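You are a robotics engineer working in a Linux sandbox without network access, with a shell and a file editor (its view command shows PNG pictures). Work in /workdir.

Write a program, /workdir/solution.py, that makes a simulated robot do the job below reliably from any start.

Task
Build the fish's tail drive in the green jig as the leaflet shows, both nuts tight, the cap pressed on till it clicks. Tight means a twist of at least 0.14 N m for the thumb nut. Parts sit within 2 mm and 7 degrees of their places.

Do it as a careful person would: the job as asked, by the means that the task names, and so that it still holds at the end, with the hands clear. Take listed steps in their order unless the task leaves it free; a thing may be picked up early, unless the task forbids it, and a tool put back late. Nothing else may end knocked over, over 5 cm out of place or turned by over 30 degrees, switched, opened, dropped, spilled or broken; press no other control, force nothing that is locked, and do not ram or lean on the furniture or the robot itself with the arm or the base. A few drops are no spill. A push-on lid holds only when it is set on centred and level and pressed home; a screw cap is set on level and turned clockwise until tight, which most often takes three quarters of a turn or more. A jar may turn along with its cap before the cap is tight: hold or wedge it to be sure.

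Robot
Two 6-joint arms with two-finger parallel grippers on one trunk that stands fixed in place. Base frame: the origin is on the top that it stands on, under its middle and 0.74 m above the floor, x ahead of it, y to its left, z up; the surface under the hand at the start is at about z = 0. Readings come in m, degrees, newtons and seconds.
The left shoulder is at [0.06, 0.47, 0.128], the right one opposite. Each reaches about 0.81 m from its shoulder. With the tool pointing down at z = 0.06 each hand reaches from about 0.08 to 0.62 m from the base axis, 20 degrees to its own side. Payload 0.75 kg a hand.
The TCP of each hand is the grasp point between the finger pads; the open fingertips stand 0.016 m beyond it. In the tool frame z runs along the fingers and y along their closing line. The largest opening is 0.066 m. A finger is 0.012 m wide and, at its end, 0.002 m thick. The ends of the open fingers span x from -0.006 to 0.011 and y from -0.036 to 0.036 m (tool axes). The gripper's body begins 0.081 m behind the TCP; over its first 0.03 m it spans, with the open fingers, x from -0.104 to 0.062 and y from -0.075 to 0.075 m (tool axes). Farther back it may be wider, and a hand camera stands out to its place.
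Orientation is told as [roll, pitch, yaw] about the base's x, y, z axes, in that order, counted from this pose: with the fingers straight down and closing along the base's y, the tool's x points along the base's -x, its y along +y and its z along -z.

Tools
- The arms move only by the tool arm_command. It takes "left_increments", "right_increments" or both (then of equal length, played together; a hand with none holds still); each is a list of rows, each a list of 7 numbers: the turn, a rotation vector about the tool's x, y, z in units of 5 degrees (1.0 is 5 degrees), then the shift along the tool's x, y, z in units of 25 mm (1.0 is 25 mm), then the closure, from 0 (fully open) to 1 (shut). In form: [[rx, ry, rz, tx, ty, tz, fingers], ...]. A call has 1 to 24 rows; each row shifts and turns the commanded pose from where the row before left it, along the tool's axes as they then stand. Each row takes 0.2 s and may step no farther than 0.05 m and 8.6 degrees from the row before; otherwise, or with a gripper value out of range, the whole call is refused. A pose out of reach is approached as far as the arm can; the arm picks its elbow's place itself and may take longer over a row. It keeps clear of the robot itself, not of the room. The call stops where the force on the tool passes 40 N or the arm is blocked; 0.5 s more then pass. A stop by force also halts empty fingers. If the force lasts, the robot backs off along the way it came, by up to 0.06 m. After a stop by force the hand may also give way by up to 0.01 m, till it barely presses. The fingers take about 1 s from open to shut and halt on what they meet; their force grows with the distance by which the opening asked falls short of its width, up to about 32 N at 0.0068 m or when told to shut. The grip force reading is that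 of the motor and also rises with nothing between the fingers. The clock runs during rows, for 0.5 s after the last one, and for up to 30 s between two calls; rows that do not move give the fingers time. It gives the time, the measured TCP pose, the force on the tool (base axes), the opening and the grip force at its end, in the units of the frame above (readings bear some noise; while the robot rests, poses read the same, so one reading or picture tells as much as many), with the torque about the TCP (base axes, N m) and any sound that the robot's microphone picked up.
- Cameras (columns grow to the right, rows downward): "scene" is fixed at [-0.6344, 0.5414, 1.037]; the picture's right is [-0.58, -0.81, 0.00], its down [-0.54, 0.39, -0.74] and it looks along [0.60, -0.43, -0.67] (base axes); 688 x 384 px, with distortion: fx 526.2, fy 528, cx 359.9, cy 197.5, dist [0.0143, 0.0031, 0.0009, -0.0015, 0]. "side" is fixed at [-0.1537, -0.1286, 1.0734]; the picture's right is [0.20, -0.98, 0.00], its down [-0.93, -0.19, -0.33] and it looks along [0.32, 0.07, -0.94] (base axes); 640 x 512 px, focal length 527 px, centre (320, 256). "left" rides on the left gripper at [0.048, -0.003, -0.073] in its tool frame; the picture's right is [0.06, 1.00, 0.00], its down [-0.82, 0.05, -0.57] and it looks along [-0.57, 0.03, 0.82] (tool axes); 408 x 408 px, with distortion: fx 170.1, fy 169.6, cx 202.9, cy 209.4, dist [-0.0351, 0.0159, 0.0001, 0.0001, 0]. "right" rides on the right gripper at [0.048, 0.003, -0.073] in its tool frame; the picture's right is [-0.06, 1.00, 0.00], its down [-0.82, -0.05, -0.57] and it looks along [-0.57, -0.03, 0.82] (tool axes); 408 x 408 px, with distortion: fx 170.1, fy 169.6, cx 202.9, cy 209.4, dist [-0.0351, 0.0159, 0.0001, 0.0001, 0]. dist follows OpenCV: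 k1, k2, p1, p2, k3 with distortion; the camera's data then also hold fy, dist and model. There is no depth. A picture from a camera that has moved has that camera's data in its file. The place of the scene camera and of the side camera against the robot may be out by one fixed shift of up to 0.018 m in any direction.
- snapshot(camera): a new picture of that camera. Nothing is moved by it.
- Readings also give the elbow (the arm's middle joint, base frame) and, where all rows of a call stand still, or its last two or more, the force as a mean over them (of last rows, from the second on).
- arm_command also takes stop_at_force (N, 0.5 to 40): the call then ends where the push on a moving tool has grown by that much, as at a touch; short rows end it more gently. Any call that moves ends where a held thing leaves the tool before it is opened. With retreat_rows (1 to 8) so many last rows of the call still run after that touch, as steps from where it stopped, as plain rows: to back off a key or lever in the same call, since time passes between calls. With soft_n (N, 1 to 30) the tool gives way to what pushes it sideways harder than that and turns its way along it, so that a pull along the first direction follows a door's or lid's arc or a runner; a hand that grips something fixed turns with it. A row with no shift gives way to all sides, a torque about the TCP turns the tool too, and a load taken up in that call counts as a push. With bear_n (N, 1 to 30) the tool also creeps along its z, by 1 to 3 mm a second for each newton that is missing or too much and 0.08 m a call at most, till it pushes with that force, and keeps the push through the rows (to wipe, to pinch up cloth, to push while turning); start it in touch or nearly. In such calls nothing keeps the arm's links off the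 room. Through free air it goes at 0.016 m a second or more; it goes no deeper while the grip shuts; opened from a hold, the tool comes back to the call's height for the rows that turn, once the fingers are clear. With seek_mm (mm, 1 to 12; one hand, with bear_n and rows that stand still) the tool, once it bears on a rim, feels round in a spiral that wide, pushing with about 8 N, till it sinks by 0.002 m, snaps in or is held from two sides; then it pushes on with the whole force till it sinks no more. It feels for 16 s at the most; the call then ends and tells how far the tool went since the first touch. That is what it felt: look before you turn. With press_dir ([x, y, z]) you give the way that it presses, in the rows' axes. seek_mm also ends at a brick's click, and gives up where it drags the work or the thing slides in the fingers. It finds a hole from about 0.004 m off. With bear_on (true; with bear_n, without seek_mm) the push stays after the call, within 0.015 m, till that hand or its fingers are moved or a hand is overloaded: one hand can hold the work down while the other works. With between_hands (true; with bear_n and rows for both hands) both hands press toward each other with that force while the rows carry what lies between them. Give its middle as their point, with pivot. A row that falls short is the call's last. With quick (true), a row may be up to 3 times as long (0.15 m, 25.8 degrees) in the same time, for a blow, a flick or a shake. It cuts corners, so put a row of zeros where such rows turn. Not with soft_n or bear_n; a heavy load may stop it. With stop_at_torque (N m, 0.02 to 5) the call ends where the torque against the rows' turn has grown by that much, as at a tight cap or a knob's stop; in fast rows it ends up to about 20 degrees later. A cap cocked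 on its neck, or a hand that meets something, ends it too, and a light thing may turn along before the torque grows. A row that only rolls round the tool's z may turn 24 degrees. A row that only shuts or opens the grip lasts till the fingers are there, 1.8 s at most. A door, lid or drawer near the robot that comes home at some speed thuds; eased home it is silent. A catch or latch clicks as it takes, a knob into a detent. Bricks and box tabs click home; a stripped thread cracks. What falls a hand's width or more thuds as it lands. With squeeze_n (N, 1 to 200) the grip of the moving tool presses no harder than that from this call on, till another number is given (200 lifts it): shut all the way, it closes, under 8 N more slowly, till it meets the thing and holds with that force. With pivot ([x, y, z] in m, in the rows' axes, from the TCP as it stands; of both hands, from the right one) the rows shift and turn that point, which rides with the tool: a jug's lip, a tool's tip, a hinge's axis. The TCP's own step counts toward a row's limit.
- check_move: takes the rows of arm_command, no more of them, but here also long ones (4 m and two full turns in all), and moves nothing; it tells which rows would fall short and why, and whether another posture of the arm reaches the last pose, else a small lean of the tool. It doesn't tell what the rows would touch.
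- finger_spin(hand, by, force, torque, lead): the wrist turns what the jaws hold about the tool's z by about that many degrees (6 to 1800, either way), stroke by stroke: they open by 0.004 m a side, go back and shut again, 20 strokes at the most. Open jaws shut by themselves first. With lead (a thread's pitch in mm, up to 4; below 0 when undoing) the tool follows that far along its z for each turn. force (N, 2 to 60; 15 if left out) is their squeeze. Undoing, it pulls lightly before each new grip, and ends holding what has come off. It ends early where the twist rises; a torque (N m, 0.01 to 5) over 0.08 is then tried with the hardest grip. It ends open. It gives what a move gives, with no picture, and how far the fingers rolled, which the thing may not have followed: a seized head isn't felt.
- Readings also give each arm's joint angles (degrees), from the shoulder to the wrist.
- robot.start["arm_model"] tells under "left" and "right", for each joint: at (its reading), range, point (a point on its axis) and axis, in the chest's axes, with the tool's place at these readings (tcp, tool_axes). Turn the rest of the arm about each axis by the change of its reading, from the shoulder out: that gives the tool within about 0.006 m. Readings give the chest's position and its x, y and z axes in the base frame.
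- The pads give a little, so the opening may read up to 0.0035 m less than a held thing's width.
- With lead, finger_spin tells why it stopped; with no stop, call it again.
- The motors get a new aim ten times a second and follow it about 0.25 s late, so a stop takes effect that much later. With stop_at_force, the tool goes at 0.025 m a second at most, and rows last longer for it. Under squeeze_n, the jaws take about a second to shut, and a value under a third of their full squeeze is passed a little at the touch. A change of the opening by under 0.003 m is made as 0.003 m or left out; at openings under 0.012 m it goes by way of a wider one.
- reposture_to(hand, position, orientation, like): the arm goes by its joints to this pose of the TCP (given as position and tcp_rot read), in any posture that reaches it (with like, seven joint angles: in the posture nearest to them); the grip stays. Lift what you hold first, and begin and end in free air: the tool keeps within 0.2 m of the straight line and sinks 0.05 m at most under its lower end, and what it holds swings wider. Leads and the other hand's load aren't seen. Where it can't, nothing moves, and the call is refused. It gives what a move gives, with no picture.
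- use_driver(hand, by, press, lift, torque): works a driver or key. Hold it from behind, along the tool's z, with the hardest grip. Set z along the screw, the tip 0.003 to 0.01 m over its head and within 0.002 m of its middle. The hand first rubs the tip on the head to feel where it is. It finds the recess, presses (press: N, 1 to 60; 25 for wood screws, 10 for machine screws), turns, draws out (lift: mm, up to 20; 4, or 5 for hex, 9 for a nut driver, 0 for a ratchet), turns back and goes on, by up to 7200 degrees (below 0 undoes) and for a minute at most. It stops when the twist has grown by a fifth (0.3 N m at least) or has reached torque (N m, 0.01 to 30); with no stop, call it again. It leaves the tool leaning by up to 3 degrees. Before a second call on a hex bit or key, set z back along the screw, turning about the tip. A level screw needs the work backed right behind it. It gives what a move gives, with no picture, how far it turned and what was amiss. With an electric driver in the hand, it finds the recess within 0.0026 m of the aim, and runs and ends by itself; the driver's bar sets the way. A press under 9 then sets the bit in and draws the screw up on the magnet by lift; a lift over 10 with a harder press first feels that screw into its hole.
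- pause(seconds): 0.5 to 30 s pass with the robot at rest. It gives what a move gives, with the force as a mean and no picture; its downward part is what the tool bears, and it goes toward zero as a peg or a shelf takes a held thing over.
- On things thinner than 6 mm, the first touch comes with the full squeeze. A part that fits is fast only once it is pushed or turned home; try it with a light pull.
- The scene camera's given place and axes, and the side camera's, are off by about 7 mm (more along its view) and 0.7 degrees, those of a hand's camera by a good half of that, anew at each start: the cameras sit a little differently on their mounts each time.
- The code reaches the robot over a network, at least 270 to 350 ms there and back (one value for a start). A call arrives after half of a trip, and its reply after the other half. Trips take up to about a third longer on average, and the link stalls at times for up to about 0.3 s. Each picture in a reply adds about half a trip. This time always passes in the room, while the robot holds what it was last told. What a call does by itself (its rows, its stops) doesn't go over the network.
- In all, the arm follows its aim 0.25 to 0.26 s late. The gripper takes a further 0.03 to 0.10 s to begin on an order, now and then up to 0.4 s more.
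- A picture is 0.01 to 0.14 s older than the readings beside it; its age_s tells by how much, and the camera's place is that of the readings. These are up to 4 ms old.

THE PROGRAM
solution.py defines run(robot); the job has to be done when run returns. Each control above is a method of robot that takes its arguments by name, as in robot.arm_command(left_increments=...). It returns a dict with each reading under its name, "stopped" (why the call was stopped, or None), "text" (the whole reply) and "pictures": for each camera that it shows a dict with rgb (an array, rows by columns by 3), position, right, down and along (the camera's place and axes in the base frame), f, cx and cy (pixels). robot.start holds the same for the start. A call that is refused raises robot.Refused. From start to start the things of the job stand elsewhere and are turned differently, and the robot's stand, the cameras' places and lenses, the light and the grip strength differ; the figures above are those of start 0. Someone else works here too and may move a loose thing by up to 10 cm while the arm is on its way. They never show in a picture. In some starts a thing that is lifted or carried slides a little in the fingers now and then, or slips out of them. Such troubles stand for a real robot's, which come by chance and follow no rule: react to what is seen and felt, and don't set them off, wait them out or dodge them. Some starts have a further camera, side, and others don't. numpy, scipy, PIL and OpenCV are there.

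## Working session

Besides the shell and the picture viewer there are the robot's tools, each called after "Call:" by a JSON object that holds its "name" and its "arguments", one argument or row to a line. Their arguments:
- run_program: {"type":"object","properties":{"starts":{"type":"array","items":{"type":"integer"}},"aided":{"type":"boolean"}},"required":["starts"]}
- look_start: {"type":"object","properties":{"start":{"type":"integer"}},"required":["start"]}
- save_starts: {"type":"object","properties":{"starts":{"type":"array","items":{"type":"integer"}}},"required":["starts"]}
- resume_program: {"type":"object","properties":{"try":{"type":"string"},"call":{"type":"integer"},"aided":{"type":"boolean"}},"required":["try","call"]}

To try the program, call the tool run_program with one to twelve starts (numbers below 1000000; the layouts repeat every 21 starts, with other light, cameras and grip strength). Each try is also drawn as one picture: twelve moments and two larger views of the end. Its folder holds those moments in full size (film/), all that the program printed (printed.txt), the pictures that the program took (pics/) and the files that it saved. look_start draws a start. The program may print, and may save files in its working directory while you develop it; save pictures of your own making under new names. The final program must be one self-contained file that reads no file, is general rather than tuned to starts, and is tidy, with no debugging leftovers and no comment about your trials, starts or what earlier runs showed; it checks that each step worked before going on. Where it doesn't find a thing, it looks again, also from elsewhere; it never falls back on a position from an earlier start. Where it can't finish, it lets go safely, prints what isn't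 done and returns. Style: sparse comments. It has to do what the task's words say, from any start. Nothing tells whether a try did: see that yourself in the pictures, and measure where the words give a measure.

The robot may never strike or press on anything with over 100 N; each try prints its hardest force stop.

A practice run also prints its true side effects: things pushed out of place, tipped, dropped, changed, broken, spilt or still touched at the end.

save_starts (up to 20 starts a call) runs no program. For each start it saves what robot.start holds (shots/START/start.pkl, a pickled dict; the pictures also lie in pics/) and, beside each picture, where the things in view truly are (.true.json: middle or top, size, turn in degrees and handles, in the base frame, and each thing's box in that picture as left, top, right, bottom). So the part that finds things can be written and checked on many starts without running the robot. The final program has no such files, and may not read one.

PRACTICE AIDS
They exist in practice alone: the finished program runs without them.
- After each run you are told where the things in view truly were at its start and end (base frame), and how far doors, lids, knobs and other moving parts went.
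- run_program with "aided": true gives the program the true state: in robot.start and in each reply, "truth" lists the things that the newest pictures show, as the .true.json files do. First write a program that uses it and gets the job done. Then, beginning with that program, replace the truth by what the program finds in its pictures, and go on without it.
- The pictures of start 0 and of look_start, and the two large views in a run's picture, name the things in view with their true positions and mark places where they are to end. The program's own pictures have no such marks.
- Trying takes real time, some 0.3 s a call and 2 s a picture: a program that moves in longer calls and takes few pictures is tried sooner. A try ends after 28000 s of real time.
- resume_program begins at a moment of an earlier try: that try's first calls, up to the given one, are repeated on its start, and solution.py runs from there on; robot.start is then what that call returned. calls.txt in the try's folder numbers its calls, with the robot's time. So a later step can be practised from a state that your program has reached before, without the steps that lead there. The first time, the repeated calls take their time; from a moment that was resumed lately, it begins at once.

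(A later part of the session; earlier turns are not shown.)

```bash
cd /workdir; cat src/l_plan.py src/m_pick.py
```

```text
# ---------------------------------------------------------------- grasps

PAD = 3.4 * MM
# What it costs to set a part down on the way and take it anew.
DETOUR = 12.0
Grasp = namedtuple('Grasp', 'cost arm hold width')


class Part:
    """How a part is held and where it goes, in mm and degrees.

    seat: x, y, z, turn in the chassis; tips: x, z of the fingertips in the part; entry: height over the seat at which
    it begins to slide on; drop: height from which it may be let go; over: how far something else reaches past the
    entry; ends: half its length, if it has to enter at both ends; alike: the turn that leaves it the same; jaws: how
    far they may be turned from across the chassis; length: its size, if it can be lifted by its ends.
    """

    def __init__(self, seat, tips, width, entry, drop, over=0, ends=0, alike=360, flats=True, jaws=90, teeth=0,
                 pad=PAD, length=0):
        self.seat = flat(*np.array(seat[:3]) * MM, seat[3] * DEG)
        self.tips = np.array([tips[0], 0, tips[1]]) * MM
        self.width, self.entry, self.drop, self.over = np.array([width, entry, drop, over]) * MM
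        self.ends, self.length, self.alike, self.jaws = ends * MM, length * MM, alike * DEG, jaws * DEG
        self.flats, self.teeth, self.pad = flats, teeth, pad

    def hold(self, yaw, lean):
        """The tool's pose in the part."""
        tips = self.tips + 5 * MM * abs(np.sin(lean)) * UP
        return pose(spin(yaw) @ DOWN @ turn([0, lean, 0]), tips) @ shift(-self.pad, 0, -TIP)

    def holds(self, lean):
        """All such poses, each with the part's width between the jaws."""
        found = [(self.hold(yaw, lean), self.width) for yaw in np.arange(0, 359, 180 if self.flats else 15) * DEG]
        if self.length:
            found += [(shift(-self.tips[0]) @ self.hold(yaw, lean), self.length) for yaw in (np.pi / 2, -np.pi / 2)]
        return found


PARTS = {
    'chassis': Part((0, 0, 0, 0), (0, 2), 52, 5.5, 3, ends=75),
    'crown': Part((-12.5, 0, 4, 0), (0, 7.5), 10.5, 12.2, 10, alike=15, flats=False, jaws=35, teeth=28),
    'motor': Part((-40.9, 0, 4, 0), (-4.9, 3), 20, 7.7, 5, ends=15, length=38.3),
    'middle': Part((7.5, 0, 11.7, 0), (0, 7.5), 10.5, 12, 10, alike=15, flats=False, jaws=35, teeth=32),
    'sector': Part((34.5, 0, 19.3, 0), (0, 8), 12.6, 9.4, 7, flats=False),
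    'bridge': Part((0, 0, 28.9, 0), (0, 0), 24, 18, 5, over=6, ends=71),
    'nut 1': Part((-71.1, 0, 40.8, 0), (0, 5), 21, 6.1, 3.6, alike=15, flats=False, pad=0),
    'nut 2': Part((71.1, 0, 40.8, 0), (0, 5), 21, 6.1, 3.6, alike=15, flats=False, pad=0),
    'arm': Part((34.5, 0, 37, 90), (0, 1.5), 16, 6.7, 4.2, over=9, alike=180),
    'cap': Part((34.5, 0, 47, 0), (0, 4), 14, 6, 3.5, alike=15, flats=False),
    'fin': Part((34.5, 0, 45.5, 90), (0, 88), 3, 14, 8, ends=37, alike=180),
}
GEARS = ('crown', 'middle', 'sector')
SWINGING = ('sector', 'arm', 'cap', 'fin')


def opening(width):
    return min(max(width + 0.02, 0.03), OPEN)


def strain(space, T, spare=1):
    """How awkward that pose is for the arm; infinite where it will not do, with that much room to spare."""
    chain = space.arm.chain
    wrist = chain.wrist(T)
    slack, out = chain.span - norm(wrist), norm(wrist[:2])
    q = space.arm.joints(T) if slack > 0.009 + 0.003 * spare and out > 0.15 + 0.005 * spare else None
    higher = None if q is None else space.arm.joints(shift(z=0.05) @ T, q)
    if higher is None or abs(q[5]) > (172 - 2 * spare) * DEG or chain.span - norm(wrist + 0.07 * UP) < 0.009 * spare:
        return np.inf
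    clearance = min(space.clearance(q), space.clearance(higher), space.clearance((q + higher) / 2))
    if clearance < 0.0005 + 0.0025 * spare:
        return np.inf
    return (3 * max(1 - clearance / 0.02, 0) ** 2 + 3 * max(1 - slack / 0.07, 0) ** 2 + max(1 - (out - 0.155) / 0.04, 0)
            + 0.05 * q[5] ** 2 + max(abs(q[5]) / DEG - 155, 0) ** 2 / 100 + 0.5 * out)


class Planner(Finder):
    """Chooses the arm and the grasp for each part."""

    def __init__(self, robot):
        super().__init__(robot)
        self.built, self.swing, self.spoilt, self.higher = {}, 0.0, [], 0.0
        self.origin, self.loosed, self.fin_home = None, None, None

    def nest(self, jig):
        """The chassis's place in the jig, with its motor end on the left of someone who reads the leaflet."""
        ahead = self.things['leaflet'][:3, 3] - jig[:3, 3]
        return jig @ flat(0, 0, 0.01, np.pi * (jig[:3, 0] @ np.cross(UP, ahead) > 0))

    def place(self, name):
        """A part's seat in the chassis."""
        return PARTS[name].seat @ flat(0, 0, 0, self.swing * (name in SWINGING))

    def seat(self, name):
        return (self.things['chassis'] if self.built else self.nest(self.things['jig'])) @ self.place(name)

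    def work_space(self, arm, name):
        return self.space(arm, PARTS[name].width + 0.012, ['jig', name, *self.built]).alone()

    def seating(self, space, name, hold, spare=1):
        """Strain and turn of the easiest way to set a part, held so, on its seat."""
        part, seat, options = PARTS[name], self.seat(name), [(np.inf, 0.0)]
        for yaw in np.arange(0, 359 * DEG, part.alike):
            T = seat @ flat(0, 0, 0, yaw) @ hold
            if abs(wrap(heading(T) - yaw_of(seat), np.pi)) <= part.jaws + (1 - spare) * 5 * DEG + 1e-6:
                options.append((strain(space, T, spare), yaw))
        return min(options)

    def grasps(self, arm, name, lean):
        part, T, spaces = PARTS[name], self.things[name], {}
        there, seating = self.work_space(arm, name), None
        for hold, width in part.holds(lean):
            if width not in spaces:
                spaces[width] = self.space(arm, opening(width), [name, self.support(name)]).alone()
            tried = sum(cost for other, bad, cost in self.spoilt
                        if other is arm and norm(untwist(inv(bad) @ T @ hold) * [9, 9, 9, 1, 1, 1]) < 0.11)
            cost = strain(spaces[width], T @ hold) + tried + (lean / (20 * DEG)) ** 2
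            if cost < np.inf:
                if seating is None or part.alike > 90 * DEG:
                    seating = self.seating(there, name, hold)[0] if width == part.width else np.inf
                yield Grasp(cost + min(seating, DETOUR), arm, hold, width)

    def allowed(self, arm, goal):
        """Close to its post or to the arm's own foot, only the robot can tell whether the hand may go there."""
        toward = min(-goal[:2, 3], arm.chain.base[:2] - goal[:2, 3], key=norm)
        crowded = norm((self.rig.other(arm).tool - goal)[:2, 3]) < 0.25
        if norm(toward) > 0.25 or crowded or arm.reaches(shift(*2.5 * MM * toward / norm(toward)) @ goal):
            return True
        self.spoilt.append([arm, goal, np.inf])
        return False

    def plan(self, name):
        """The best grasp for a loose part."""
        best = Grasp(np.inf, None, None, 0.0)
        for lean in np.array([0, 8, 16, 24, 32]) * DEG:
            if best.cost > 0.5 + (lean / (20 * DEG)) ** 2:
                options = [grasp for arm in self.arms for way in {lean, -lean} for grasp in self.grasps(arm, name, way)]
                best = next((grasp for grasp in sorted(options, key=cost_of)
                             if grasp.cost < best.cost and self.allowed(grasp.arm, self.things[name] @ grasp.hold)), best)
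        return best

    def free_places(self, name):
        """Poses on the table at which a part lies clear of all else."""
        others = KDTree(np.concatenate(self.clouds([name]))[:, :2])
        for x, y, yaw in np.random.default_rng(0).uniform((0, -0.5, 0), (0.5, 0.5, 2 * np.pi), (4000, 3)):
            outline = apply(flat(x, y, 0, yaw), MESH[kind(name)].cloud)
            if self.area.find_simplex(outline[outline[:, 2] < 0.01, :2]).min() >= 0 \
                    and others.query(outline[:, :2], distance_upper_bound=0.025)[0].min() == np.inf:
                yield flat(x, y, 0, yaw)

    def berth(self, arm):
        """Where to set the held part down so that it can be taken well: where it came from, or some free place."""
        name, grip = arm.load
        space = self.space(arm, arm.gap + 0.012, [SUPPORTS.get(name)]).alone()

        def effort(T):
            return strain(space, T @ inv(grip), 0.5)

        back = min((self.origin @ flat(0, 0, 0, yaw) for yaw in np.arange(0, 359 * DEG, PARTS[name].alike)), key=effort)
        options = []
        for T in itertools.chain([back] * (name != 'fin'), self.free_places(name)):
            if (cost := effort(T)) < np.inf and self.allowed(arm, T @ inv(grip)):
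                self.things[name] = T
                options.append((cost + self.plan(name).cost, T))
                if min(options, key=cost_of)[0] < 2 + 0.1 * len(options) + 5 * (T is back):
                    break
        return min(options, key=cost_of, default=(0, back))[1]


# ---------------------------------------------------------------- picking

# First guesses of how a part has slid in the fingers: across them and out of them (mm), and swung (degrees).
SLIDES = [(0, 0, 0), (0, 0, 12), (0, 0, -12), (0, 0, 24), (0, 0, -24), (0, 5, 0), (0, -4, 0),
          (4, 2, 0), (-4, 2, 0), (9, 1, 0), (-9, 1, 0)]


def level(T):
    return flat(*T[:3, 3], yaw_of(T))


def carried(frame, sigma):
    """Covariance, in a body's frame, of twists that have this spread in another frame."""
    R, p = frame[:3, :3], frame[:3, 3]
    M = np.block([[R, np.cross(p, R.T).T], [np.zeros((3, 3)), R]])
    return M @ np.diag(np.square(sigma)) @ M.T


def in_hand(name, grip, slide, depth=3 * MM):
    """A held part, free to slide along the pads by about so many mm and to swing between them."""
    part, swing = PARTS[name], 0.5 if name in ('cap', 'fin') else 2.0
    sigma = np.r_[np.array([0.7 * slide, 0.2, slide]) * MM, np.array([0.4, swing * slide, 0.4]) * DEG]
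    spread = carried(inv(grip) @ shift(part.pad, 0, TIP - 0.004), sigma)
    spread[5, 5] += (0 if part.flats else 3 * DEG) ** 2
    return Body(MESH[kind(name)], grip, spread, True, depth=depth)


def phased(sighting, name):
    """Tries the first body with its teeth turned by parts of their pitch."""
    if PARTS[name].teeth:
        step = np.eye(len(sighting.x))[sighting.slots[0] + 5] * 2 * np.pi / PARTS[name].teeth / 5
        window = sighting.frame(sighting.x)
        if window:
            sighting.x = max((sighting.x + k * step for k in range(-2, 3)),
                             key=lambda x: sighting.match(x, 1, window).gain())
            sighting.refine((1,))
    return sighting


def matches(sightings, scale=1):
    """Renders several fits to one view in the same window."""
    windows = np.array([sighting.frame(sighting.x) or (0, 0, 8, 8) for sighting in sightings])
    low, high = windows[:, :2].min(0), (windows[:, :2] + windows[:, 2:]).max(0)
    return (sighting.match(sighting.x, scale, (*low, *(high - low))) for sighting in sightings)


def likeliest(sightings, scale=1):
    return sightings[np.argmax([match.gain() for match in matches(sightings, scale)])]


class Picker(Planner):
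    """Picks parts up and puts them down."""

    def sight_loose(self, arm, name, reach):
        """Looks at a part that lies near its noted place, and notes it anew."""
        view, mesh, sightings = look(arm), MESH[kind(name)], []
        for T in self.guesses(view, name, reach):
            bodies = [Body(mesh, T, doubt(8 if name == 'fin' else 3, 1, 0.3, 8))]
            if T[2, 3] > 0.006:
                bodies.append(Body(MESH[SUPPORTS[name]], flat(*T[:2, 3], 0, yaw_of(T)), doubt(6, 0.7, 0.3, 6)))
            sightings.append(phased(Sighting(view, bodies, len(bodies), doubt(0.1, 0.1, 0.2, 0.1),
                                             coarse_scales(view, bodies[0]) if reach else ()), name))
        best = sightings and likeliest(sightings)
        if not best or best.share() < min(0.2, 0.95 - best.coloured()):
            return None
        self.note(name, level(best.seen()))
        return best

    def guesses(self, view, name, reach):
        """Poses from which to fit a loose part: on its support or on the table, and either way round."""
        noted = self.things[name]
        for z in (0.012, 0) if reach and name == 'bridge' else [0.012 * bool(self.support(name))]:
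            T = shift(z=z - noted[2, 3]) @ noted
            if reach and name != 'fin':
                sweep = 36 * DEG * (PARTS[name].alike > 90 * DEG)
                score, T = search(self.cleared([view], name)[0], MESH[kind(name)], T, reach, sweep)[0]
                if score < 0.8 * SIGNS[kind(name)][4]:
                    continue
                if name in ('chassis', 'bridge'):
                    yield T @ flat(0, 0, 0, np.pi)
            yield T

    def hunt(self, arm, name):
        """Looks for a part from above its last place, then all over the table."""
        last = self.things.pop(name, None)
        if last is not None:
            views = []
            for yaw in (0, 120, -120):
                goal = self.lookout(arm, last[:2, 3], yaw * DEG, HIGH if name == 'fin' else 0.17)
                if goal is not None:
                    self.space(self.use(arm)).go(goal)
                    views.append(look(arm))
                if len(views) > 1 + (name == 'fin') and self.find(name, views):
                    return
        views = [view for arm in self.arms for view in self.tour(self.use(arm))]
        if not self.find(name, views):
            raise Trouble(f'the {name} is nowhere to be seen')

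    def lookout(self, arm, spot, angle, height):
        """A clear pose from which the hand looks down on a spot, turned by about that angle from facing outward."""
        out, space = spot - arm.chain.base[:2], self.space(arm).alone()
        for z in np.arange(height, HIGH + MM, 0.035):
            for back in (0, 0.04, 0.08):
                place = arm.chain.base[:2] + out * np.clip(norm(out) - back, 0.2, 0.47) / norm(out)
                goal = pointing_down((*place, z), np.arctan2(out[1], out[0]) + angle)
                q = arm.joints(goal)
                if q is not None and space.clearance(q) > 0.025:
                    return goal
        return None

    def approach(self, name):
        """Brings a hand over the part; gives the grasp."""
        part, arm = PARTS[name], self.arms[0]
        over = shift(z=MESH[kind(name)].high[2] - part.tips[2] + 0.014)
        for _ in range(8):
            if name not in self.things:
                self.hunt(arm, name)
            before, grasp = self.things[name], self.plan(name)
            arm = grasp.arm
            if arm is None:
                raise Trouble(f'no hand can take the {name} where it lies')
            self.spoilt.append([arm, before @ grasp.hold, 1.0])
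            self.use(arm).sync()
            arm.set_gap(opening(grasp.width))
            self.space(arm).go(over @ before @ grasp.hold)
            if not self.sight_loose(arm, name, 0.014):
                self.hunt(arm, name)
                continue
            turned = wrap(yaw_of(self.things[name]) - yaw_of(before))
            if part.alike < 90 * DEG or abs(turned) < 20 * DEG:
                hold = flat(0, 0, 0, -turned * (not part.flats)) @ grasp.hold
                if arm.reaches(self.things[name] @ hold):
                    return grasp._replace(hold=hold)
                self.spoilt[-1][2] = np.inf
        raise Trouble(f'the {name} does not show clearly')

    def grasp(self, name):
        part = PARTS[name]
        _, arm, hold, width = self.approach(name)
        hold = shift(z=self.higher + 1.2 * MM * (part.tips[2] < MM and not self.support(name))) @ hold
        goal = self.things[name] @ hold
        arm.straight(shift(z=arm.tool[2, 3] - goal[2, 3]) @ goal)
        for _ in range(4):
            arm.through([shift(z=0.008) @ goal, goal])
            before = self.things[name]
            if not self.sight_loose(arm, name, 0):
                raise Trouble(f'the {name} is not between the fingers')
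            if not part.flats:
                hold = flat(0, 0, 0, yaw_of(before) - yaw_of(self.things[name])) @ hold
            goal = self.things[name] @ hold
            miss = arm.miss(goal)
            if norm(miss[:3]) < 1.6 * MM and abs(miss[5]) < 2 * DEG:
                break
        grip = inv(hold)
        grip[[0, 2], 3] = (inv(arm.tool) @ self.things[name])[[0, 2], 3]
        self.origin = self.things[name]
        gap = self.shut(arm, name, grip, width)
        if not arm.load:
            self.higher = np.clip(self.higher + 1.5 * MM * np.sign(gap - width), -1.5 * MM, 3 * MM)
            raise Trouble(f'the fingers did not close on the {name}')
        self.higher = 0.0
        return arm

    def shut(self, arm, name, grip, width):
        """Closes the fingers on a part, and opens them again unless they hold it; gives the gap that they reached."""
        before = arm.gap
        arm.set_gap(0)
        arm.send([arm.aim_q] * 3)
        gap, arm.load, arm.width = arm.gap, (name, grip), width
        if not arm.holds:
            arm.load = None
            arm.set_gap(before)
        return gap

    def pick(self, name):
        if name != 'fin' and name in self.things:
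            self.make_room(self.things[name][:3, 3], lambda: self.plan(name).cost)
        arm = self.grasp(name)
        arm.straight(shift(z=0.025) @ arm.tool, 0.04)
        self.keep_hold(arm)
        sighting = phased(Sighting(look(arm), [in_hand(*arm.load, 0.8)], scales=(3, 2, 1)), name)
        slid = self.slid(sighting)
        arm.load = name, sighting.placed(0) if slid is None else slid
        return arm

    def keep_hold(self, arm):
        if not arm.holds:
            raise Trouble(f'the {arm.load[0]} has slipped')

    def slid(self, sighting):
        """The held part's pose if it has clearly slid or swung out of the one that was fitted, or else None."""
        view, name, grip = sighting.view, sighting.view.arm.load[0], sighting.placed(0)
        backdrop = [Body(body.members, sighting.seen(k)) for k, body in enumerate(sighting.bodies) if k]
        pivot, tool = shift(PARTS[name].pad, 0, TIP - 0.004), doubt(0.1, 0.1, 0.05, 0.05)
        scale = 2 if PARTS[name].ends > 0.03 else 1
        loose = in_hand(name, grip, 5.0, (6 if name == 'fin' else 2.5 / scale) * MM)
        guesses = [pivot @ pose(turn([0, pitch * DEG, 0]), (x * MM, 0, z * MM)) @ inv(pivot) @ grip for x, z, pitch in SLIDES]
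        best = likeliest([Sighting(view, [loose] + backdrop, 1, tool, (), (2 * scale + 1, scale + 1), guess)
                          for guess in guesses], scale)
        best.refine(range(scale, 0, -1))
        phased(best, name)
        before, after = (apply(inv(view.arm.mount), T[:3, 3]) for T in (grip, best.placed(0)))
        swing = turn_vector(best.placed(0)[:3, :3] @ grip[:3, :3].T)[1]
        if norm(np.cross(before, after)) < MM * norm(before) and abs(swing) < 3 * DEG:
            return best.placed(0) if norm(after - before) > 4 * MM else None
        kept = Sighting(view, [in_hand(name, grip, 0.3)] + backdrop, 1, tool, scales=(1,))
        needed = 0.3 if 1 - best.share() < 0.8 * (1 - kept.share()) else 0.6
        return best.placed(0) if Match.lead(*matches([best, kept])) > needed else None

    def release(self, arm):
        name, grip = arm.load
        self.things[name] = arm.tool @ grip
        arm.load = None
        arm.set_gap(min(max(arm.gap + 0.012, 0.026 * (name == 'fin')), OPEN))
        arm.straight(shift(z=0.055 if name == 'fin' else 0.03) @ arm.tool, 0.05, False)
        arm.sync()

    def put_down(self, arm):
        (name, grip), place = arm.load, self.berth(arm)
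        self.space(arm).go(shift(z=0.025) @ place @ inv(grip))
        self.keep_hold(arm)
        arm.straight(shift(z=-1.5 * MM) @ place @ inv(grip), 0.02, False)
        self.release(arm)
        self.things[name] = place

    def make_room(self, spot, cost):
        """Slides the fin on its stand, staying near its place, if that lowers the cost of some work at a spot."""
        def cost_after(step):
            self.note('fin', shift(*step) @ here)
            after = cost()
            self.note('fin', here)
            return after

        if not self.support('fin') or (now := cost()) < 3:
            return
        here = self.things['fin']
        home = here if self.fin_home is None else self.fin_home
        own = np.concatenate(self.clouds(set(self.things) - {'fin', 'stand'}))
        tree, sail = KDTree(np.concatenate(self.clouds(['fin', 'stand']))), own[own[:, 2] > 0.13, :2]
        least = min(tree.query(own)[0].min(), 0.009) - MM
        steps = [(home - here)[:3, 3] + spin(angle) @ [length, 0, 0]
                 for angle in np.arange(0, 360, 15) * DEG for length in (0.022, 0.032, 0.04)]
        steps = [step for step in steps if all(tree.query(own + step * k / 6)[0].min() > least for k in range(1, 7))]
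        steps.sort(key=lambda step: -np.linalg.norm(sail + step[:2] - spot[:2], axis=1).min())
        step = min(steps[:12] + [np.zeros(3)], key=cost_after)
        if cost_after(step) < now - 1.2:
            arm = self.grasp('fin')
            self.fin_home = home
            try:
                arm.straight(shift(*step) @ arm.tool, 0.03, False)
            finally:
                self.release(arm)
                self.note('fin', level(shift(z=0.012 - self.things['fin'][2, 3]) @ self.things['fin']))
            self.sight_loose(arm, 'fin', 0.014)
```

```bash
cd /workdir; cat src/n_build.py src/o_fasten.py
```

```text
# ---------------------------------------------------------------- placing

NUDGES = [(0, 0), (0, 0), (1, 0), (-1, 0), (0, 0), (0, 1), (0, -1), (2, 0), (-2, 0)]


class Builder(Picker):
    """Sets parts in their places."""

    def works(self, without=None):
        """What is built so far: the jig, the chassis with its fixed parts, and those that swing on it."""
        jig = Body(MESH['jig'], self.things['jig'])
        built = {name: T for name, T in self.built.items() if name != without}
        if not built:
            return [jig]
        chassis = Body([(MESH[kind(name)], T) for name, T in built.items() if name not in SWINGING],
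                       self.things['chassis'], doubt(0.5, 0.3, 0.15, 0.3))
        if 'sector' not in built:
            return [jig, chassis]
        shaft = PARTS['sector'].seat
        swinging = [(MESH[name], inv(shaft) @ T) for name, T in built.items() if name in SWINGING]
        return [jig, chassis, Body(swinging, shaft @ flat(0, 0, 0, self.swing), doubt(0.2, 0.4, 0.5, 2.5), on=chassis)]

    def sight_works(self, view, bodies, name):
        """Fits a body and the works; gives the sighting and the seat of that part as the arm has it now."""
        sighting = Sighting(view, bodies, len(bodies), doubt(1.5, 1.5, 0.4, 0.4), scales=(3, 2, 1))
        if len(bodies) == 2:
            return sighting, self.nest(sighting.seen(1))
        if len(bodies) == 4 and sighting.share(3) > 0.3:
            self.swing = wrap(yaw_of(sighting.seen(3)) - yaw_of(sighting.seen(2)))
        return sighting, sighting.seen(2) @ self.place(name)

    def aim(self, arm, yaw, entered=False):
        """Looks at the held part and the works; gives the pose that the part has to reach."""
        self.keep_hold(arm)
        (name, grip), view = arm.load, look(arm)
        sighting, seat = self.sight_works(view, [in_hand(name, grip, 0.6)] + self.works(), name)
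        slid = None if entered else self.slid(sighting)
        if slid is not None:
            sighting, seat = self.sight_works(view, [in_hand(name, slid, 0.6)] + self.works(), name)
        arm.load = name, sighting.placed(0)
        return seat @ flat(0, 0, 0, yaw)

    def offset(self, arm, seat):
        """How far the held part is beside its seat, and over it, at the worse end."""
        name, grip = arm.load
        ends = np.array([[1, 0, 0], [-1, 0, 0]]) * PARTS[name].ends
        off = apply(arm.tool @ grip, ends) - apply(seat, ends)
        return np.linalg.norm(off[:, :2], axis=1).max(), off[:, 2].max()

    def wiggle(self, arm, seat, depth):
        """Turns and shifts the held part to and fro about its seat while it is let down by that depth."""
        name, grip = arm.load
        angle = min(1.2 * MM / max(PARTS[name].ends, MM), 3.5 * DEG)
        there = shift(z=self.offset(arm, seat)[1] - depth) @ seat
        figure = [(0, 0, 1), (0, 0, -1), (1, 0, 0), (-1, 0, 0), (0, 1, 0), (0, -1, 0),
                  (1, 0, 1), (-1, 0, -1), (0, 0, 0)]
        arm.dither([there @ flat(1.2 * MM * x, 1.2 * MM * y, 0, angle * yaw) @ inv(grip) for x, y, yaw in figure])

    def offer(self, arm, yaw, nudge, seek):
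        """Lets the part down into the mouth of its seat; gives the seat if it has entered."""
        part = PARTS[arm.load[0]]
        seat = self.aim(arm, yaw)
        nudge = shift(*spin(heading(arm.tool)) @ nudge)
        goal = nudge @ seat @ inv(arm.load[1])
        for tries_left in (2, 1, 0):
            arm.straight(shift(z=part.entry + 3 * MM) @ goal, 0.03)
            if self.offset(arm, nudge @ seat)[0] < 0.7 * MM or not tries_left:
                break
            arm.straight(shift(z=part.entry + 7 * MM) @ goal)
        arm.straight(shift(z=part.entry - 3.5 * MM) @ goal, 0.02, False)
        for remedy in ['wiggle'] * part.flats + ['seek'] * seek + [None]:
            if part.ends:
                seat = self.aim(arm, yaw)
            if self.offset(arm, seat)[1] < part.entry - 1.8 * MM:
                return seat
            if remedy == 'wiggle':
                back = (nudge @ seat - arm.tool @ arm.load[1])[:2, 3]
                self.wiggle(arm, shift(*back.clip(-2 * MM, 2 * MM)) @ nudge @ seat, 3.5 * MM)
            elif remedy == 'seek':
                arm.feel(bear_n=3, seek_mm=3)
        return None

    def lower(self, arm, seat, yaw):
        """Takes a part that has entered its seat on down; tells whether it may be let go."""
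        name, grip = arm.load
        goal, drop = shift(z=-MM) @ seat @ inv(grip), PARTS[name].drop
        goal[:2, 3] += ((arm.tool @ grip)[:2, 3] - seat[:2, 3]) / 2
        try:
            arm.straight(goal, 0.03, False)
            for allowed in (1.5 * MM, min(drop, 5 * MM), min(drop, 5 * MM)):
                seat = self.aim(arm, yaw, True)
                height = self.offset(arm, seat)[1]
                if height < allowed:
                    return True
                self.wiggle(arm, seat, min(height + 2 * MM, 6 * MM))
            return self.offset(arm, self.aim(arm, yaw, True))[1] < drop
        except Trouble:
            # A gear that is pulled back up its pin may take the chassis along.
            if name in GEARS:
                return True
            raise

    def insert(self, arm):
        name, grip = arm.load
        part = PARTS[name]
        options = (self.seating(self.work_space(arm, name), name, inv(grip), spare) for spare in (1, 0))
        yaw = next((yaw for cost, yaw in options if cost < np.inf), None)
        if yaw is None or arm.width != part.width:
            return False
        over = shift(z=part.entry + part.over + 9 * MM) @ self.seat(name) @ flat(0, 0, 0, yaw)
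        self.space(arm).go(over @ inv(grip))
        for attempt, (x, y) in enumerate(NUDGES):
            # Feeling round on top of a tall pin can tip the chassis, so there it comes last.
            seek = bool(part.seat[2, 3] + part.entry < 0.03 or attempt > 3 and not part.ends)
            seat = self.offer(arm, yaw, np.array([x, y, 0]) * MM, seek)
            if seat is not None and self.lower(arm, seat, yaw):
                return True
            arm.straight(shift(z=max(over[2, 3] - (arm.tool @ arm.load[1])[2, 3], 4 * MM)) @ arm.tool, 0.03, False)
            arm.sync()
        return False

    def vantage(self, arm, name, unlike=None):
        """Brings the hand to where its camera sees a seat aslant, from beside the chassis if it can."""
        seat, space, options = self.seat(name), self.space(arm, 0.05).alone(), [(np.inf, None)]
        for back, height in ((0.03, 0.06), (0.06, 0.07), (0.09, 0.08), (0, 0.07), (0.05, 0.15)):
            for angle in np.arange(0, 360, 30) * DEG:
                yaw = yaw_of(self.things['jig']) + angle
                T = pointing_down(seat[:3, 3] + height * UP, yaw) @ shift(back)
                q = arm.joints(T)
                if q is not None and (unlike is None or abs(wrap(yaw - unlike)) > 40 * DEG):
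                    options.append((strain(space, T) + 1.5 * np.cos(angle) ** 2 + 0.3 * abs(q[5] - arm.q[5]), T))
            if min(option[0] for option in options) < 2.5:
                break
        goal = min(options, key=cost_of)[1]
        if goal is not None:
            self.space(arm).rise()
            arm.set_gap(0.05)
            self.space(arm).go(goal)

    def sight_seated(self, view, name):
        """Fits a part that has been let go on its seat; gives the sighting and the part's pose in that seat."""
        part, works, sightings = PARTS[name], self.works(name), []
        yaw = wrap(yaw_of(self.things[name]) - yaw_of(self.seat(name)))
        place = self.place(name) if len(works) > 1 else inv(self.things['jig']) @ self.seat(name)
        for z in (self.things[name][2, 3] - self.seat(name)[2, 3], part.entry / 2):
            body = Body(MESH[kind(name)], place @ flat(0, 0, z, yaw), doubt(0.5 if part.ends else 0.25, 2.5, 1, 3),
                        on=works[len(works) > 1])
            sighting, seat = self.sight_works(view, [body] + works, name)
            sighting.seat = seat
            sightings.append(phased(sighting, name))
        best = likeliest(sightings)
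        return best, inv(best.seat) @ best.seen(0)

    def inspect(self, arm, name, rise=0.0):
        """How high a part that has been let go sits over its seat, or None if it is not on it."""
        self.things[name] = self.seat(name) @ flat(0, 0, rise, yaw_of(self.things[name]) - yaw_of(self.seat(name)))
        heights = []
        for unlike in (None, True):
            self.vantage(arm, name, unlike and heading(arm.tool))
            sighting, off = self.sight_seated(look(arm), name)
            shown = sighting.share() > max(0.3, 1.1 - sighting.coloured())
            if shown and norm(off[:2, 3]) < 2 * MM and tilt_of(off) < 6 * DEG:
                heights.append(apply(off, np.array([[1, 0, 0], [-1, 0, 0]]) * PARTS[name].ends)[:, 2].max() - rise)
                if heights[-1] < 1.6 * MM:
                    self.accept(name, off, rise)
                    return 0.0
        return min(heights, default=None)

    def accept(self, name, off, rise):
        if name == 'chassis':
            self.things[name] = self.nest(self.things['jig']) @ flat(*off[:2, 3], 0, yaw_of(off))
            self.built[name] = np.eye(4)
            return
        if name in ('sector', 'arm'):
            self.swing += wrap(yaw_of(off), np.pi)
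        yaw = yaw_of(off) * bool(PARTS[name].teeth)
        self.built[name] = PARTS[name].seat @ flat(0, 0, rise, yaw)
        self.things[name] = self.seat(name) @ flat(0, 0, rise, yaw)

    def ease_down(self, arm, name, hold, height):
        """Takes hold again of a part that sits high on its seat, and works it down."""
        goal = shift(z=height) @ self.things[name] @ hold
        arm.set_gap(min(max(PARTS[name].width + 0.012, 0.026 * (name == 'fin')), OPEN))
        self.space(arm).go(shift(z=0.03) @ goal)
        sighting, off = self.sight_seated(look(arm), name)
        arm.straight(sighting.seen(0) @ hold, 0.04)
        self.shut(arm, name, inv(hold), PARTS[name].width)
        if arm.load:
            self.lower(arm, sighting.seat @ flat(0, 0, 0, yaw_of(off)), yaw_of(off))
            self.release(arm)
        else:
            self.space(arm).rise()

    def settle(self, arm, name, hold):
        """Sees to it that a part that was let go over its seat is right down."""
        for _ in range(3):
            height = self.inspect(arm, name)
            if not height:
                return
            self.ease_down(arm, name, hold, height)

    def install(self, name):
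        if not self.loosed:
            arm = next((arm for arm in self.arms if arm.load), None) or self.pick(name)
            if not self.insert(arm):
                self.put_down(arm)
                raise Trouble(f'the {name} has to be taken anew')
            self.loosed = arm, inv(arm.load[1])
            self.release(arm)
        arm, hold = self.loosed
        if norm((self.things.setdefault(name, self.seat(name)) - self.seat(name))[:2, 3]) < 0.01:
            self.settle(arm, name, hold)
        if name not in self.built:
            self.hunt(arm, name)
        self.loosed = None
        if name not in self.built:
            raise Trouble(f'the {name} fell beside its seat')
        self.spoilt = []

    def recover(self):
        """Brings the hands into free air after a trouble, and notes what they have lost."""
        for arm in self.arms:
            if arm.load:
                self.rig.call('pause', seconds=1.0)
            if arm.load and not arm.holds:
                name, grip = arm.load
                arm.load, self.things[name], self.loosed = None, level(arm.tool @ grip), (arm, inv(grip))
                self.things[name][2, 3] = min(self.things[name][2, 3], self.seat(name)[2, 3])
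            if not arm.load and arm.closure == 1:
                arm.set_gap(min(max(arm.gap + 0.012, 0.026), OPEN))
            self.space(arm).rise()

    def persist(self, step, *arguments):
        for _ in range(10):
            try:
                self.recover()
                return step(*arguments)
            except Trouble as trouble:
                print(f'{trouble}; trying again')
        raise Trouble('it did not work out in ten tries')


# ---------------------------------------------------------------- fastening

THREAD = 6 * MM
PITCH = 1 * MM
CLICK = 1.5 * MM


class Fitter(Builder):
    """Does the whole job."""

    def __init__(self, robot):
        super().__init__(robot)
        self.turned, self.drag, self.fast, self.done = {'nut 1': 0.0, 'nut 2': 0.0}, [], set(), []

    def wrist_pose(self, arm, place, angle):
        """The upright pose at a place with the last joint at that angle, or None."""
        out = place - arm.chain.base
        q = arm.joints(pointing_down(place, np.arctan2(out[1], out[0])))
        return None if q is None else pointing_down(place, heading(arm.true(np.r_[q[:5], arm.chain.clockwise * angle])))

    def wrist_range(self, arm, name):
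        """The widest range of the last joint in which the hand turns freely on a nut."""
        place = (self.seat(name) @ PARTS[name].hold(0, 0))[:3, 3]
        space, runs = self.work_space(arm, name), [[]]
        for angle in np.arange(-150, 151, 10) * DEG:
            T = self.wrist_pose(arm, place, angle)
            q = None if T is None else arm.joints(T)
            if q is not None and space.clearance(q) > 0.01:
                runs[-1].append(angle)
            else:
                runs.append([])
        run = max(runs, key=len) or [0.0]
        return run[0], run[-1]

    def tighten(self, name):
        def ease(arm):
            return min(np.ptp(self.wrist_range(arm, name)), np.pi) - 5 * norm(self.seat(name)[:3, 3] - arm.chain.base)

        arm = self.use(max(self.arms, key=ease))
        if name not in self.fast:
            self.screw(arm, name)
        if self.inspect(arm, name, -THREAD) != 0:
            raise Trouble(f'{name} is tight but does not look down')

    def screw(self, arm, name):
        """Turns a nut, stroke by stroke, till it is tight."""
        part, (low, high) = PARTS[name], self.wrist_range(arm, name)
        if high - low < 50 * DEG:
            raise Trouble(f'no room to turn {name}')
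        arm.sync()
        arm.set_gap(0.031)
        arm.width, tool = part.width, part.hold(0, 0)[:3, 3]
        self.space(arm).go(self.wrist_pose(arm, self.seat(name)[:3, 3] + tool + 0.024 * UP, low))
        seat = self.sight_seated(look(arm), name)[0].seat
        while self.turned[name] < 12 * 2 * np.pi:
            turns = self.turned[name] / (2 * np.pi)
            goal = self.wrist_pose(arm, seat[:3, 3] + tool - min(turns * PITCH, THREAD) * UP, low)
            for _ in range(3):
                arm.through([shift(z=0.004) @ goal, goal], 0.04)
                if norm(arm.miss(goal)[:2]) < 0.8 * MM:
                    break
            arm.set_gap(0)
            arm.send([arm.aim_q] * 2)
            if not arm.holds:
                raise Trouble(f'the fingers did not close on {name}')
            arm.send([arm.chain.refine(shift(z=-2 * MM) @ arm.aim, arm.aim_q)])
            start = arm.rolled
            if self.stroke(arm, high, turns + (high - low) / (2 * np.pi) < 4.6):
                self.fast.add(name)
            self.turned[name] += arm.rolled - start
            arm.set_gap(0.031)
            if name in self.fast:
                arm.straight(shift(z=0.03) @ arm.tool, 0.05, False)
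                arm.sync()
                return
            arm.sync()
            arm.roll(low - arm.rolled, 23 * DEG)
        raise Trouble(f'{name} does not get tight')

    def stroke(self, arm, high, brisk):
        """Turns a gripped nut clockwise; tells whether it has got tight."""
        if brisk and arm.roll(high - arm.rolled, 20 * DEG, stop_at_torque=0.12):
            self.drag.append(abs(arm.twist))
            return False
        while arm.rolled < high + 12 * DEG:
            twist = abs(arm.twist) - np.median(self.drag or [0.05])
            if twist > 0.185:
                return True
            if twist < 0.05 and arm.rolled > high - 30 * DEG:
                break
            arm.roll((4 if twist > 0.05 else 12) * DEG, 12 * DEG)
        return False

    def press_cap(self):
        top = self.seat('cap')[:3, 3] + (MESH['cap'].high[2] + TIP) * UP
        options = []
        for arm in self.arms:
            space = self.work_space(arm, 'cap')
            for yaw in np.arange(0, 360, 30) * DEG:
                T = pointing_down(top, yaw) @ shift(-PAD)
                options.append((strain(space, T) + 4 * norm(top - arm.chain.base), arm, T))
        _, arm, goal = min(options, key=cost_of)
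        self.use(arm).sync()
        if 'cap' not in self.fast:
            self.press(arm, goal)
        if self.inspect(arm, 'cap', -CLICK) != 0:
            raise Trouble('the cap does not look down')

    def press(self, arm, goal):
        """Bears down on the cap with shut fingers till it clicks."""
        arm.set_gap(0.03)
        self.space(arm).go(shift(z=0.012) @ goal)
        seat = self.sight_seated(look(arm), 'cap')[0].seat
        goal = shift(*(seat[:3, 3] - self.seat('cap')[:3, 3])) @ goal
        arm.set_gap(0)
        arm.straight(shift(z=2 * MM) @ goal, 0.03)
        # Under load the soft arm gives way outward, which the aim makes up for.
        inward = arm.chain.base[:2] - goal[:2, 3]
        step = shift(*(1.75 * MM * inward / norm(inward)), -5 * MM)
        self.rig.heard, aims = '', [arm.aim_q]
        try:
            while not self.rig.clicked and len(aims) < 14:
                aims.append(arm.chain.refine(step @ arm.aim, arm.aim_q))
                arm.send(aims[-1:])
            arm.send(aims[-2::-1])
        finally:
            if self.rig.clicked:
                self.fast.add('cap')
            arm.straight(shift(z=0.02) @ arm.tool, 0.05, False)
            arm.sync()
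        arm.set_gap(0.03)
        if 'cap' not in self.fast:
            raise Trouble('the cap did not click')

    def sort_nuts(self):
        """Gives each stud the nut that is easier to bring, once the fin is out of the way."""
        things = self.things
        if 'nut 1' in things and 'nut 2' in things:
            options = [things, {**things, 'nut 1': things['nut 2'], 'nut 2': things['nut 1']}]
            costs = []
            for option in options:
                self.things = {name: T for name, T in option.items() if name != 'fin'}
                costs.append(sum(min(self.plan(name).cost, 20) for name in ('nut 1', 'nut 2')))
            self.things = options[np.argmin(costs)]

    def room_to_turn(self, name):
        self.make_room(self.seat(name)[:3, 3],
                       lambda: 420 * DEG / (DEG + max(np.ptp(self.wrist_range(arm, name)) for arm in self.arms)))

    def build(self):
        self.persist(self.take_stock)
        for name in PARTS:
            if name == 'nut 1':
                self.sort_nuts()
            if kind(name) == 'nut':
                self.persist(self.room_to_turn, name)
            self.persist(self.install, name)
            if kind(name) == 'nut':
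                self.drag = []
                self.persist(self.tighten, name)
            if name == 'cap':
                self.persist(self.press_cap)
            self.done.append(name)

    def leave(self):
        """Puts down what is still held and takes the hands clear."""
        def unload(arm):
            if arm.load:
                self.put_down(arm)

        for step in (unload, self.park):
            for arm in self.arms:
                with contextlib.suppress(Trouble):
                    self.persist(step, arm)


def run(robot):
    job = Fitter(robot)
    try:
        job.build()
        print('The tail drive is built.')
    except Exception as error:
        print(f'Stopped: {error!r}. Not done: {", ".join(name for name in PARTS if name not in job.done)}.')
    job.leave()
```

Call:
{"name": "run_program", "arguments": {
  "starts": [278,270],
  "aided": true
}}

```text
start 278: the program ran to its end; ended at 1502 s after 765 calls; force stops 0; side effects: none; picture: runs/065_start278/film.png
truly, at the start (base frame, m): drive chassis middle [0.252, 0.068, 0.024], turned -77.0 degrees; drive motor middle [0.21, 0.411, 0.008], turned -108.0 degrees; crown gear middle [0.234, 0.186, 0.008], turned 100.0 degrees; middle gear middle [0.108, 0.345, 0.008], turned -16.0 degrees; sector gear middle [0.343, 0.296, 0.017], turned -140.0 degrees; gear bridge middle [0.055, -0.138, 0.015], turned -84.0 degrees; fin arm middle [0.073, -0.287, 0.011], turned 19.0 degrees; tail fin middle [0.251, -0.203, 0.095], turned -8.0 degrees; thumb nut middle [0.174, -0.24, 0.008], turned -8.0 degrees; thumb nut middle [0.252, -0.055, 0.008], turned -40.0 degrees; shaft cap middle [0.12, -0.297, 0.007], turned -65.0 degrees; leaflet middle [0.416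, 0.017, 0.133], turned -90.0 degrees; fin stand middle [0.251, -0.203, 0.012], turned -98.0 degrees; bridge rest middle [0.055, -0.141, 0.006], turned -84.0 degrees
truly, at the end (base frame, m): drive chassis middle [0.165, 0.05, 0.034], turned -90.0 degrees; drive motor middle [0.166, 0.091, 0.022], turned -91.0 degrees; crown gear middle [0.165, 0.062, 0.022], turned 83.0 degrees; middle gear middle [0.165, 0.042, 0.03], turned -17.0 degrees; sector gear middle [0.165, 0.017, 0.046], turned -91.0 degrees; gear bridge middle [0.165, 0.049, 0.042], turned -91.0 degrees; fin arm middle [0.164, 0.015, 0.058], turned -93.0 degrees; tail fin middle [0.164, 0.015, 0.137], turned -93.0 degrees; thumb nut middle [0.165, -0.021, 0.053], turned -112.0 degrees; thumb nut middle [0.166, 0.121, 0.053], turned 109.0 degrees; shaft cap middle [0.165, 0.015, 0.062], turned -59.0 degrees; fin stand middle [0.251, -0.203, 0.012], turned -98.0 degrees
the motor has to be taken anew; trying again
finished

start 270: the program ran to its end; ended at 1001 s after 438 calls; force stops 0; side effects: none; picture: runs/065_start270/film.png
truly, at the start (base frame, m): drive chassis middle [0.244, 0.276, 0.024], turned -136.0 degrees; drive motor middle [0.076, 0.261, 0.008], turned -25.0 degrees; crown gear middle [0.014, 0.107, 0.008], turned 166.0 degrees; middle gear middle [0.063, 0.11, 0.008], turned -51.0 degrees; sector gear middle [0.31, -0.012, 0.017], turned 32.0 degrees; gear bridge middle [0.072, -0.175, 0.015], turned -82.0 degrees; fin arm middle [0.167, -0.21, 0.011], turned 178.0 degrees; tail fin middle [0.291, -0.318, 0.095], turned -32.0 degrees; thumb nut middle [0.245, -0.016, 0.008], turned 18.0 degrees; thumb nut middle [0.316, 0.111, 0.008], turned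 -151.0 degrees; shaft cap middle [0.139, -0.287, 0.007], turned 2.0 degrees; leaflet middle [0.501, -0.042, 0.133], turned -88.0 degrees; fin stand middle [0.291, -0.318, 0.012], turned -122.0 degrees; bridge rest middle [0.072, -0.177, 0.006], turned -82.0 degrees
truly, at the end (base frame, m): drive chassis middle [0.166, 0.001, 0.034], turned -90.0 degrees; drive motor middle [0.166, 0.042, 0.022], turned -90.0 degrees; crown gear middle [0.166, 0.013, 0.022], turned -122.0 degrees; middle gear middle [0.166, -0.007, 0.03], turned -48.0 degrees; sector gear middle [0.165, -0.035, 0.049], turned 114.0 degrees; gear bridge middle [0.072, -0.175, 0.015], turned -82.0 degrees; fin arm middle [0.167, -0.21, 0.011], turned 178.0 degrees; tail fin middle [0.291, -0.318, 0.095], turned -32.0 degrees; thumb nut middle [0.245, -0.016, 0.008], turned 18.0 degrees; thumb nut middle [0.316, 0.111, 0.008], turned -151.0 degrees; shaft cap middle [0.139, -0.287, 0.007], turned 2.0 degrees; fin stand middle [0.291, -0.318, 0.012], turned -122.0 degrees; bridge rest middle [0.072, -0.177, 0.006], turned -82.0 degrees
the left arm stopped: left hand out of reach, approached as far as the arm can; trying again
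the sector is not between the fingers; trying again
the sector is not between the fingers; trying again
the sector is not between the fingers; trying again
the fingers did not close on the sector; trying again
the fingers did not close on the sector; trying again
the sector is not between the fingers; trying again
the sector is not between the fingers; trying again
the sector is nowhere to be seen; trying again
the sector is nowhere to be seen; trying again
the sector is nowhere to be seen; trying again
FAILED at install sector Trouble('it did not work out in ten tries')
```

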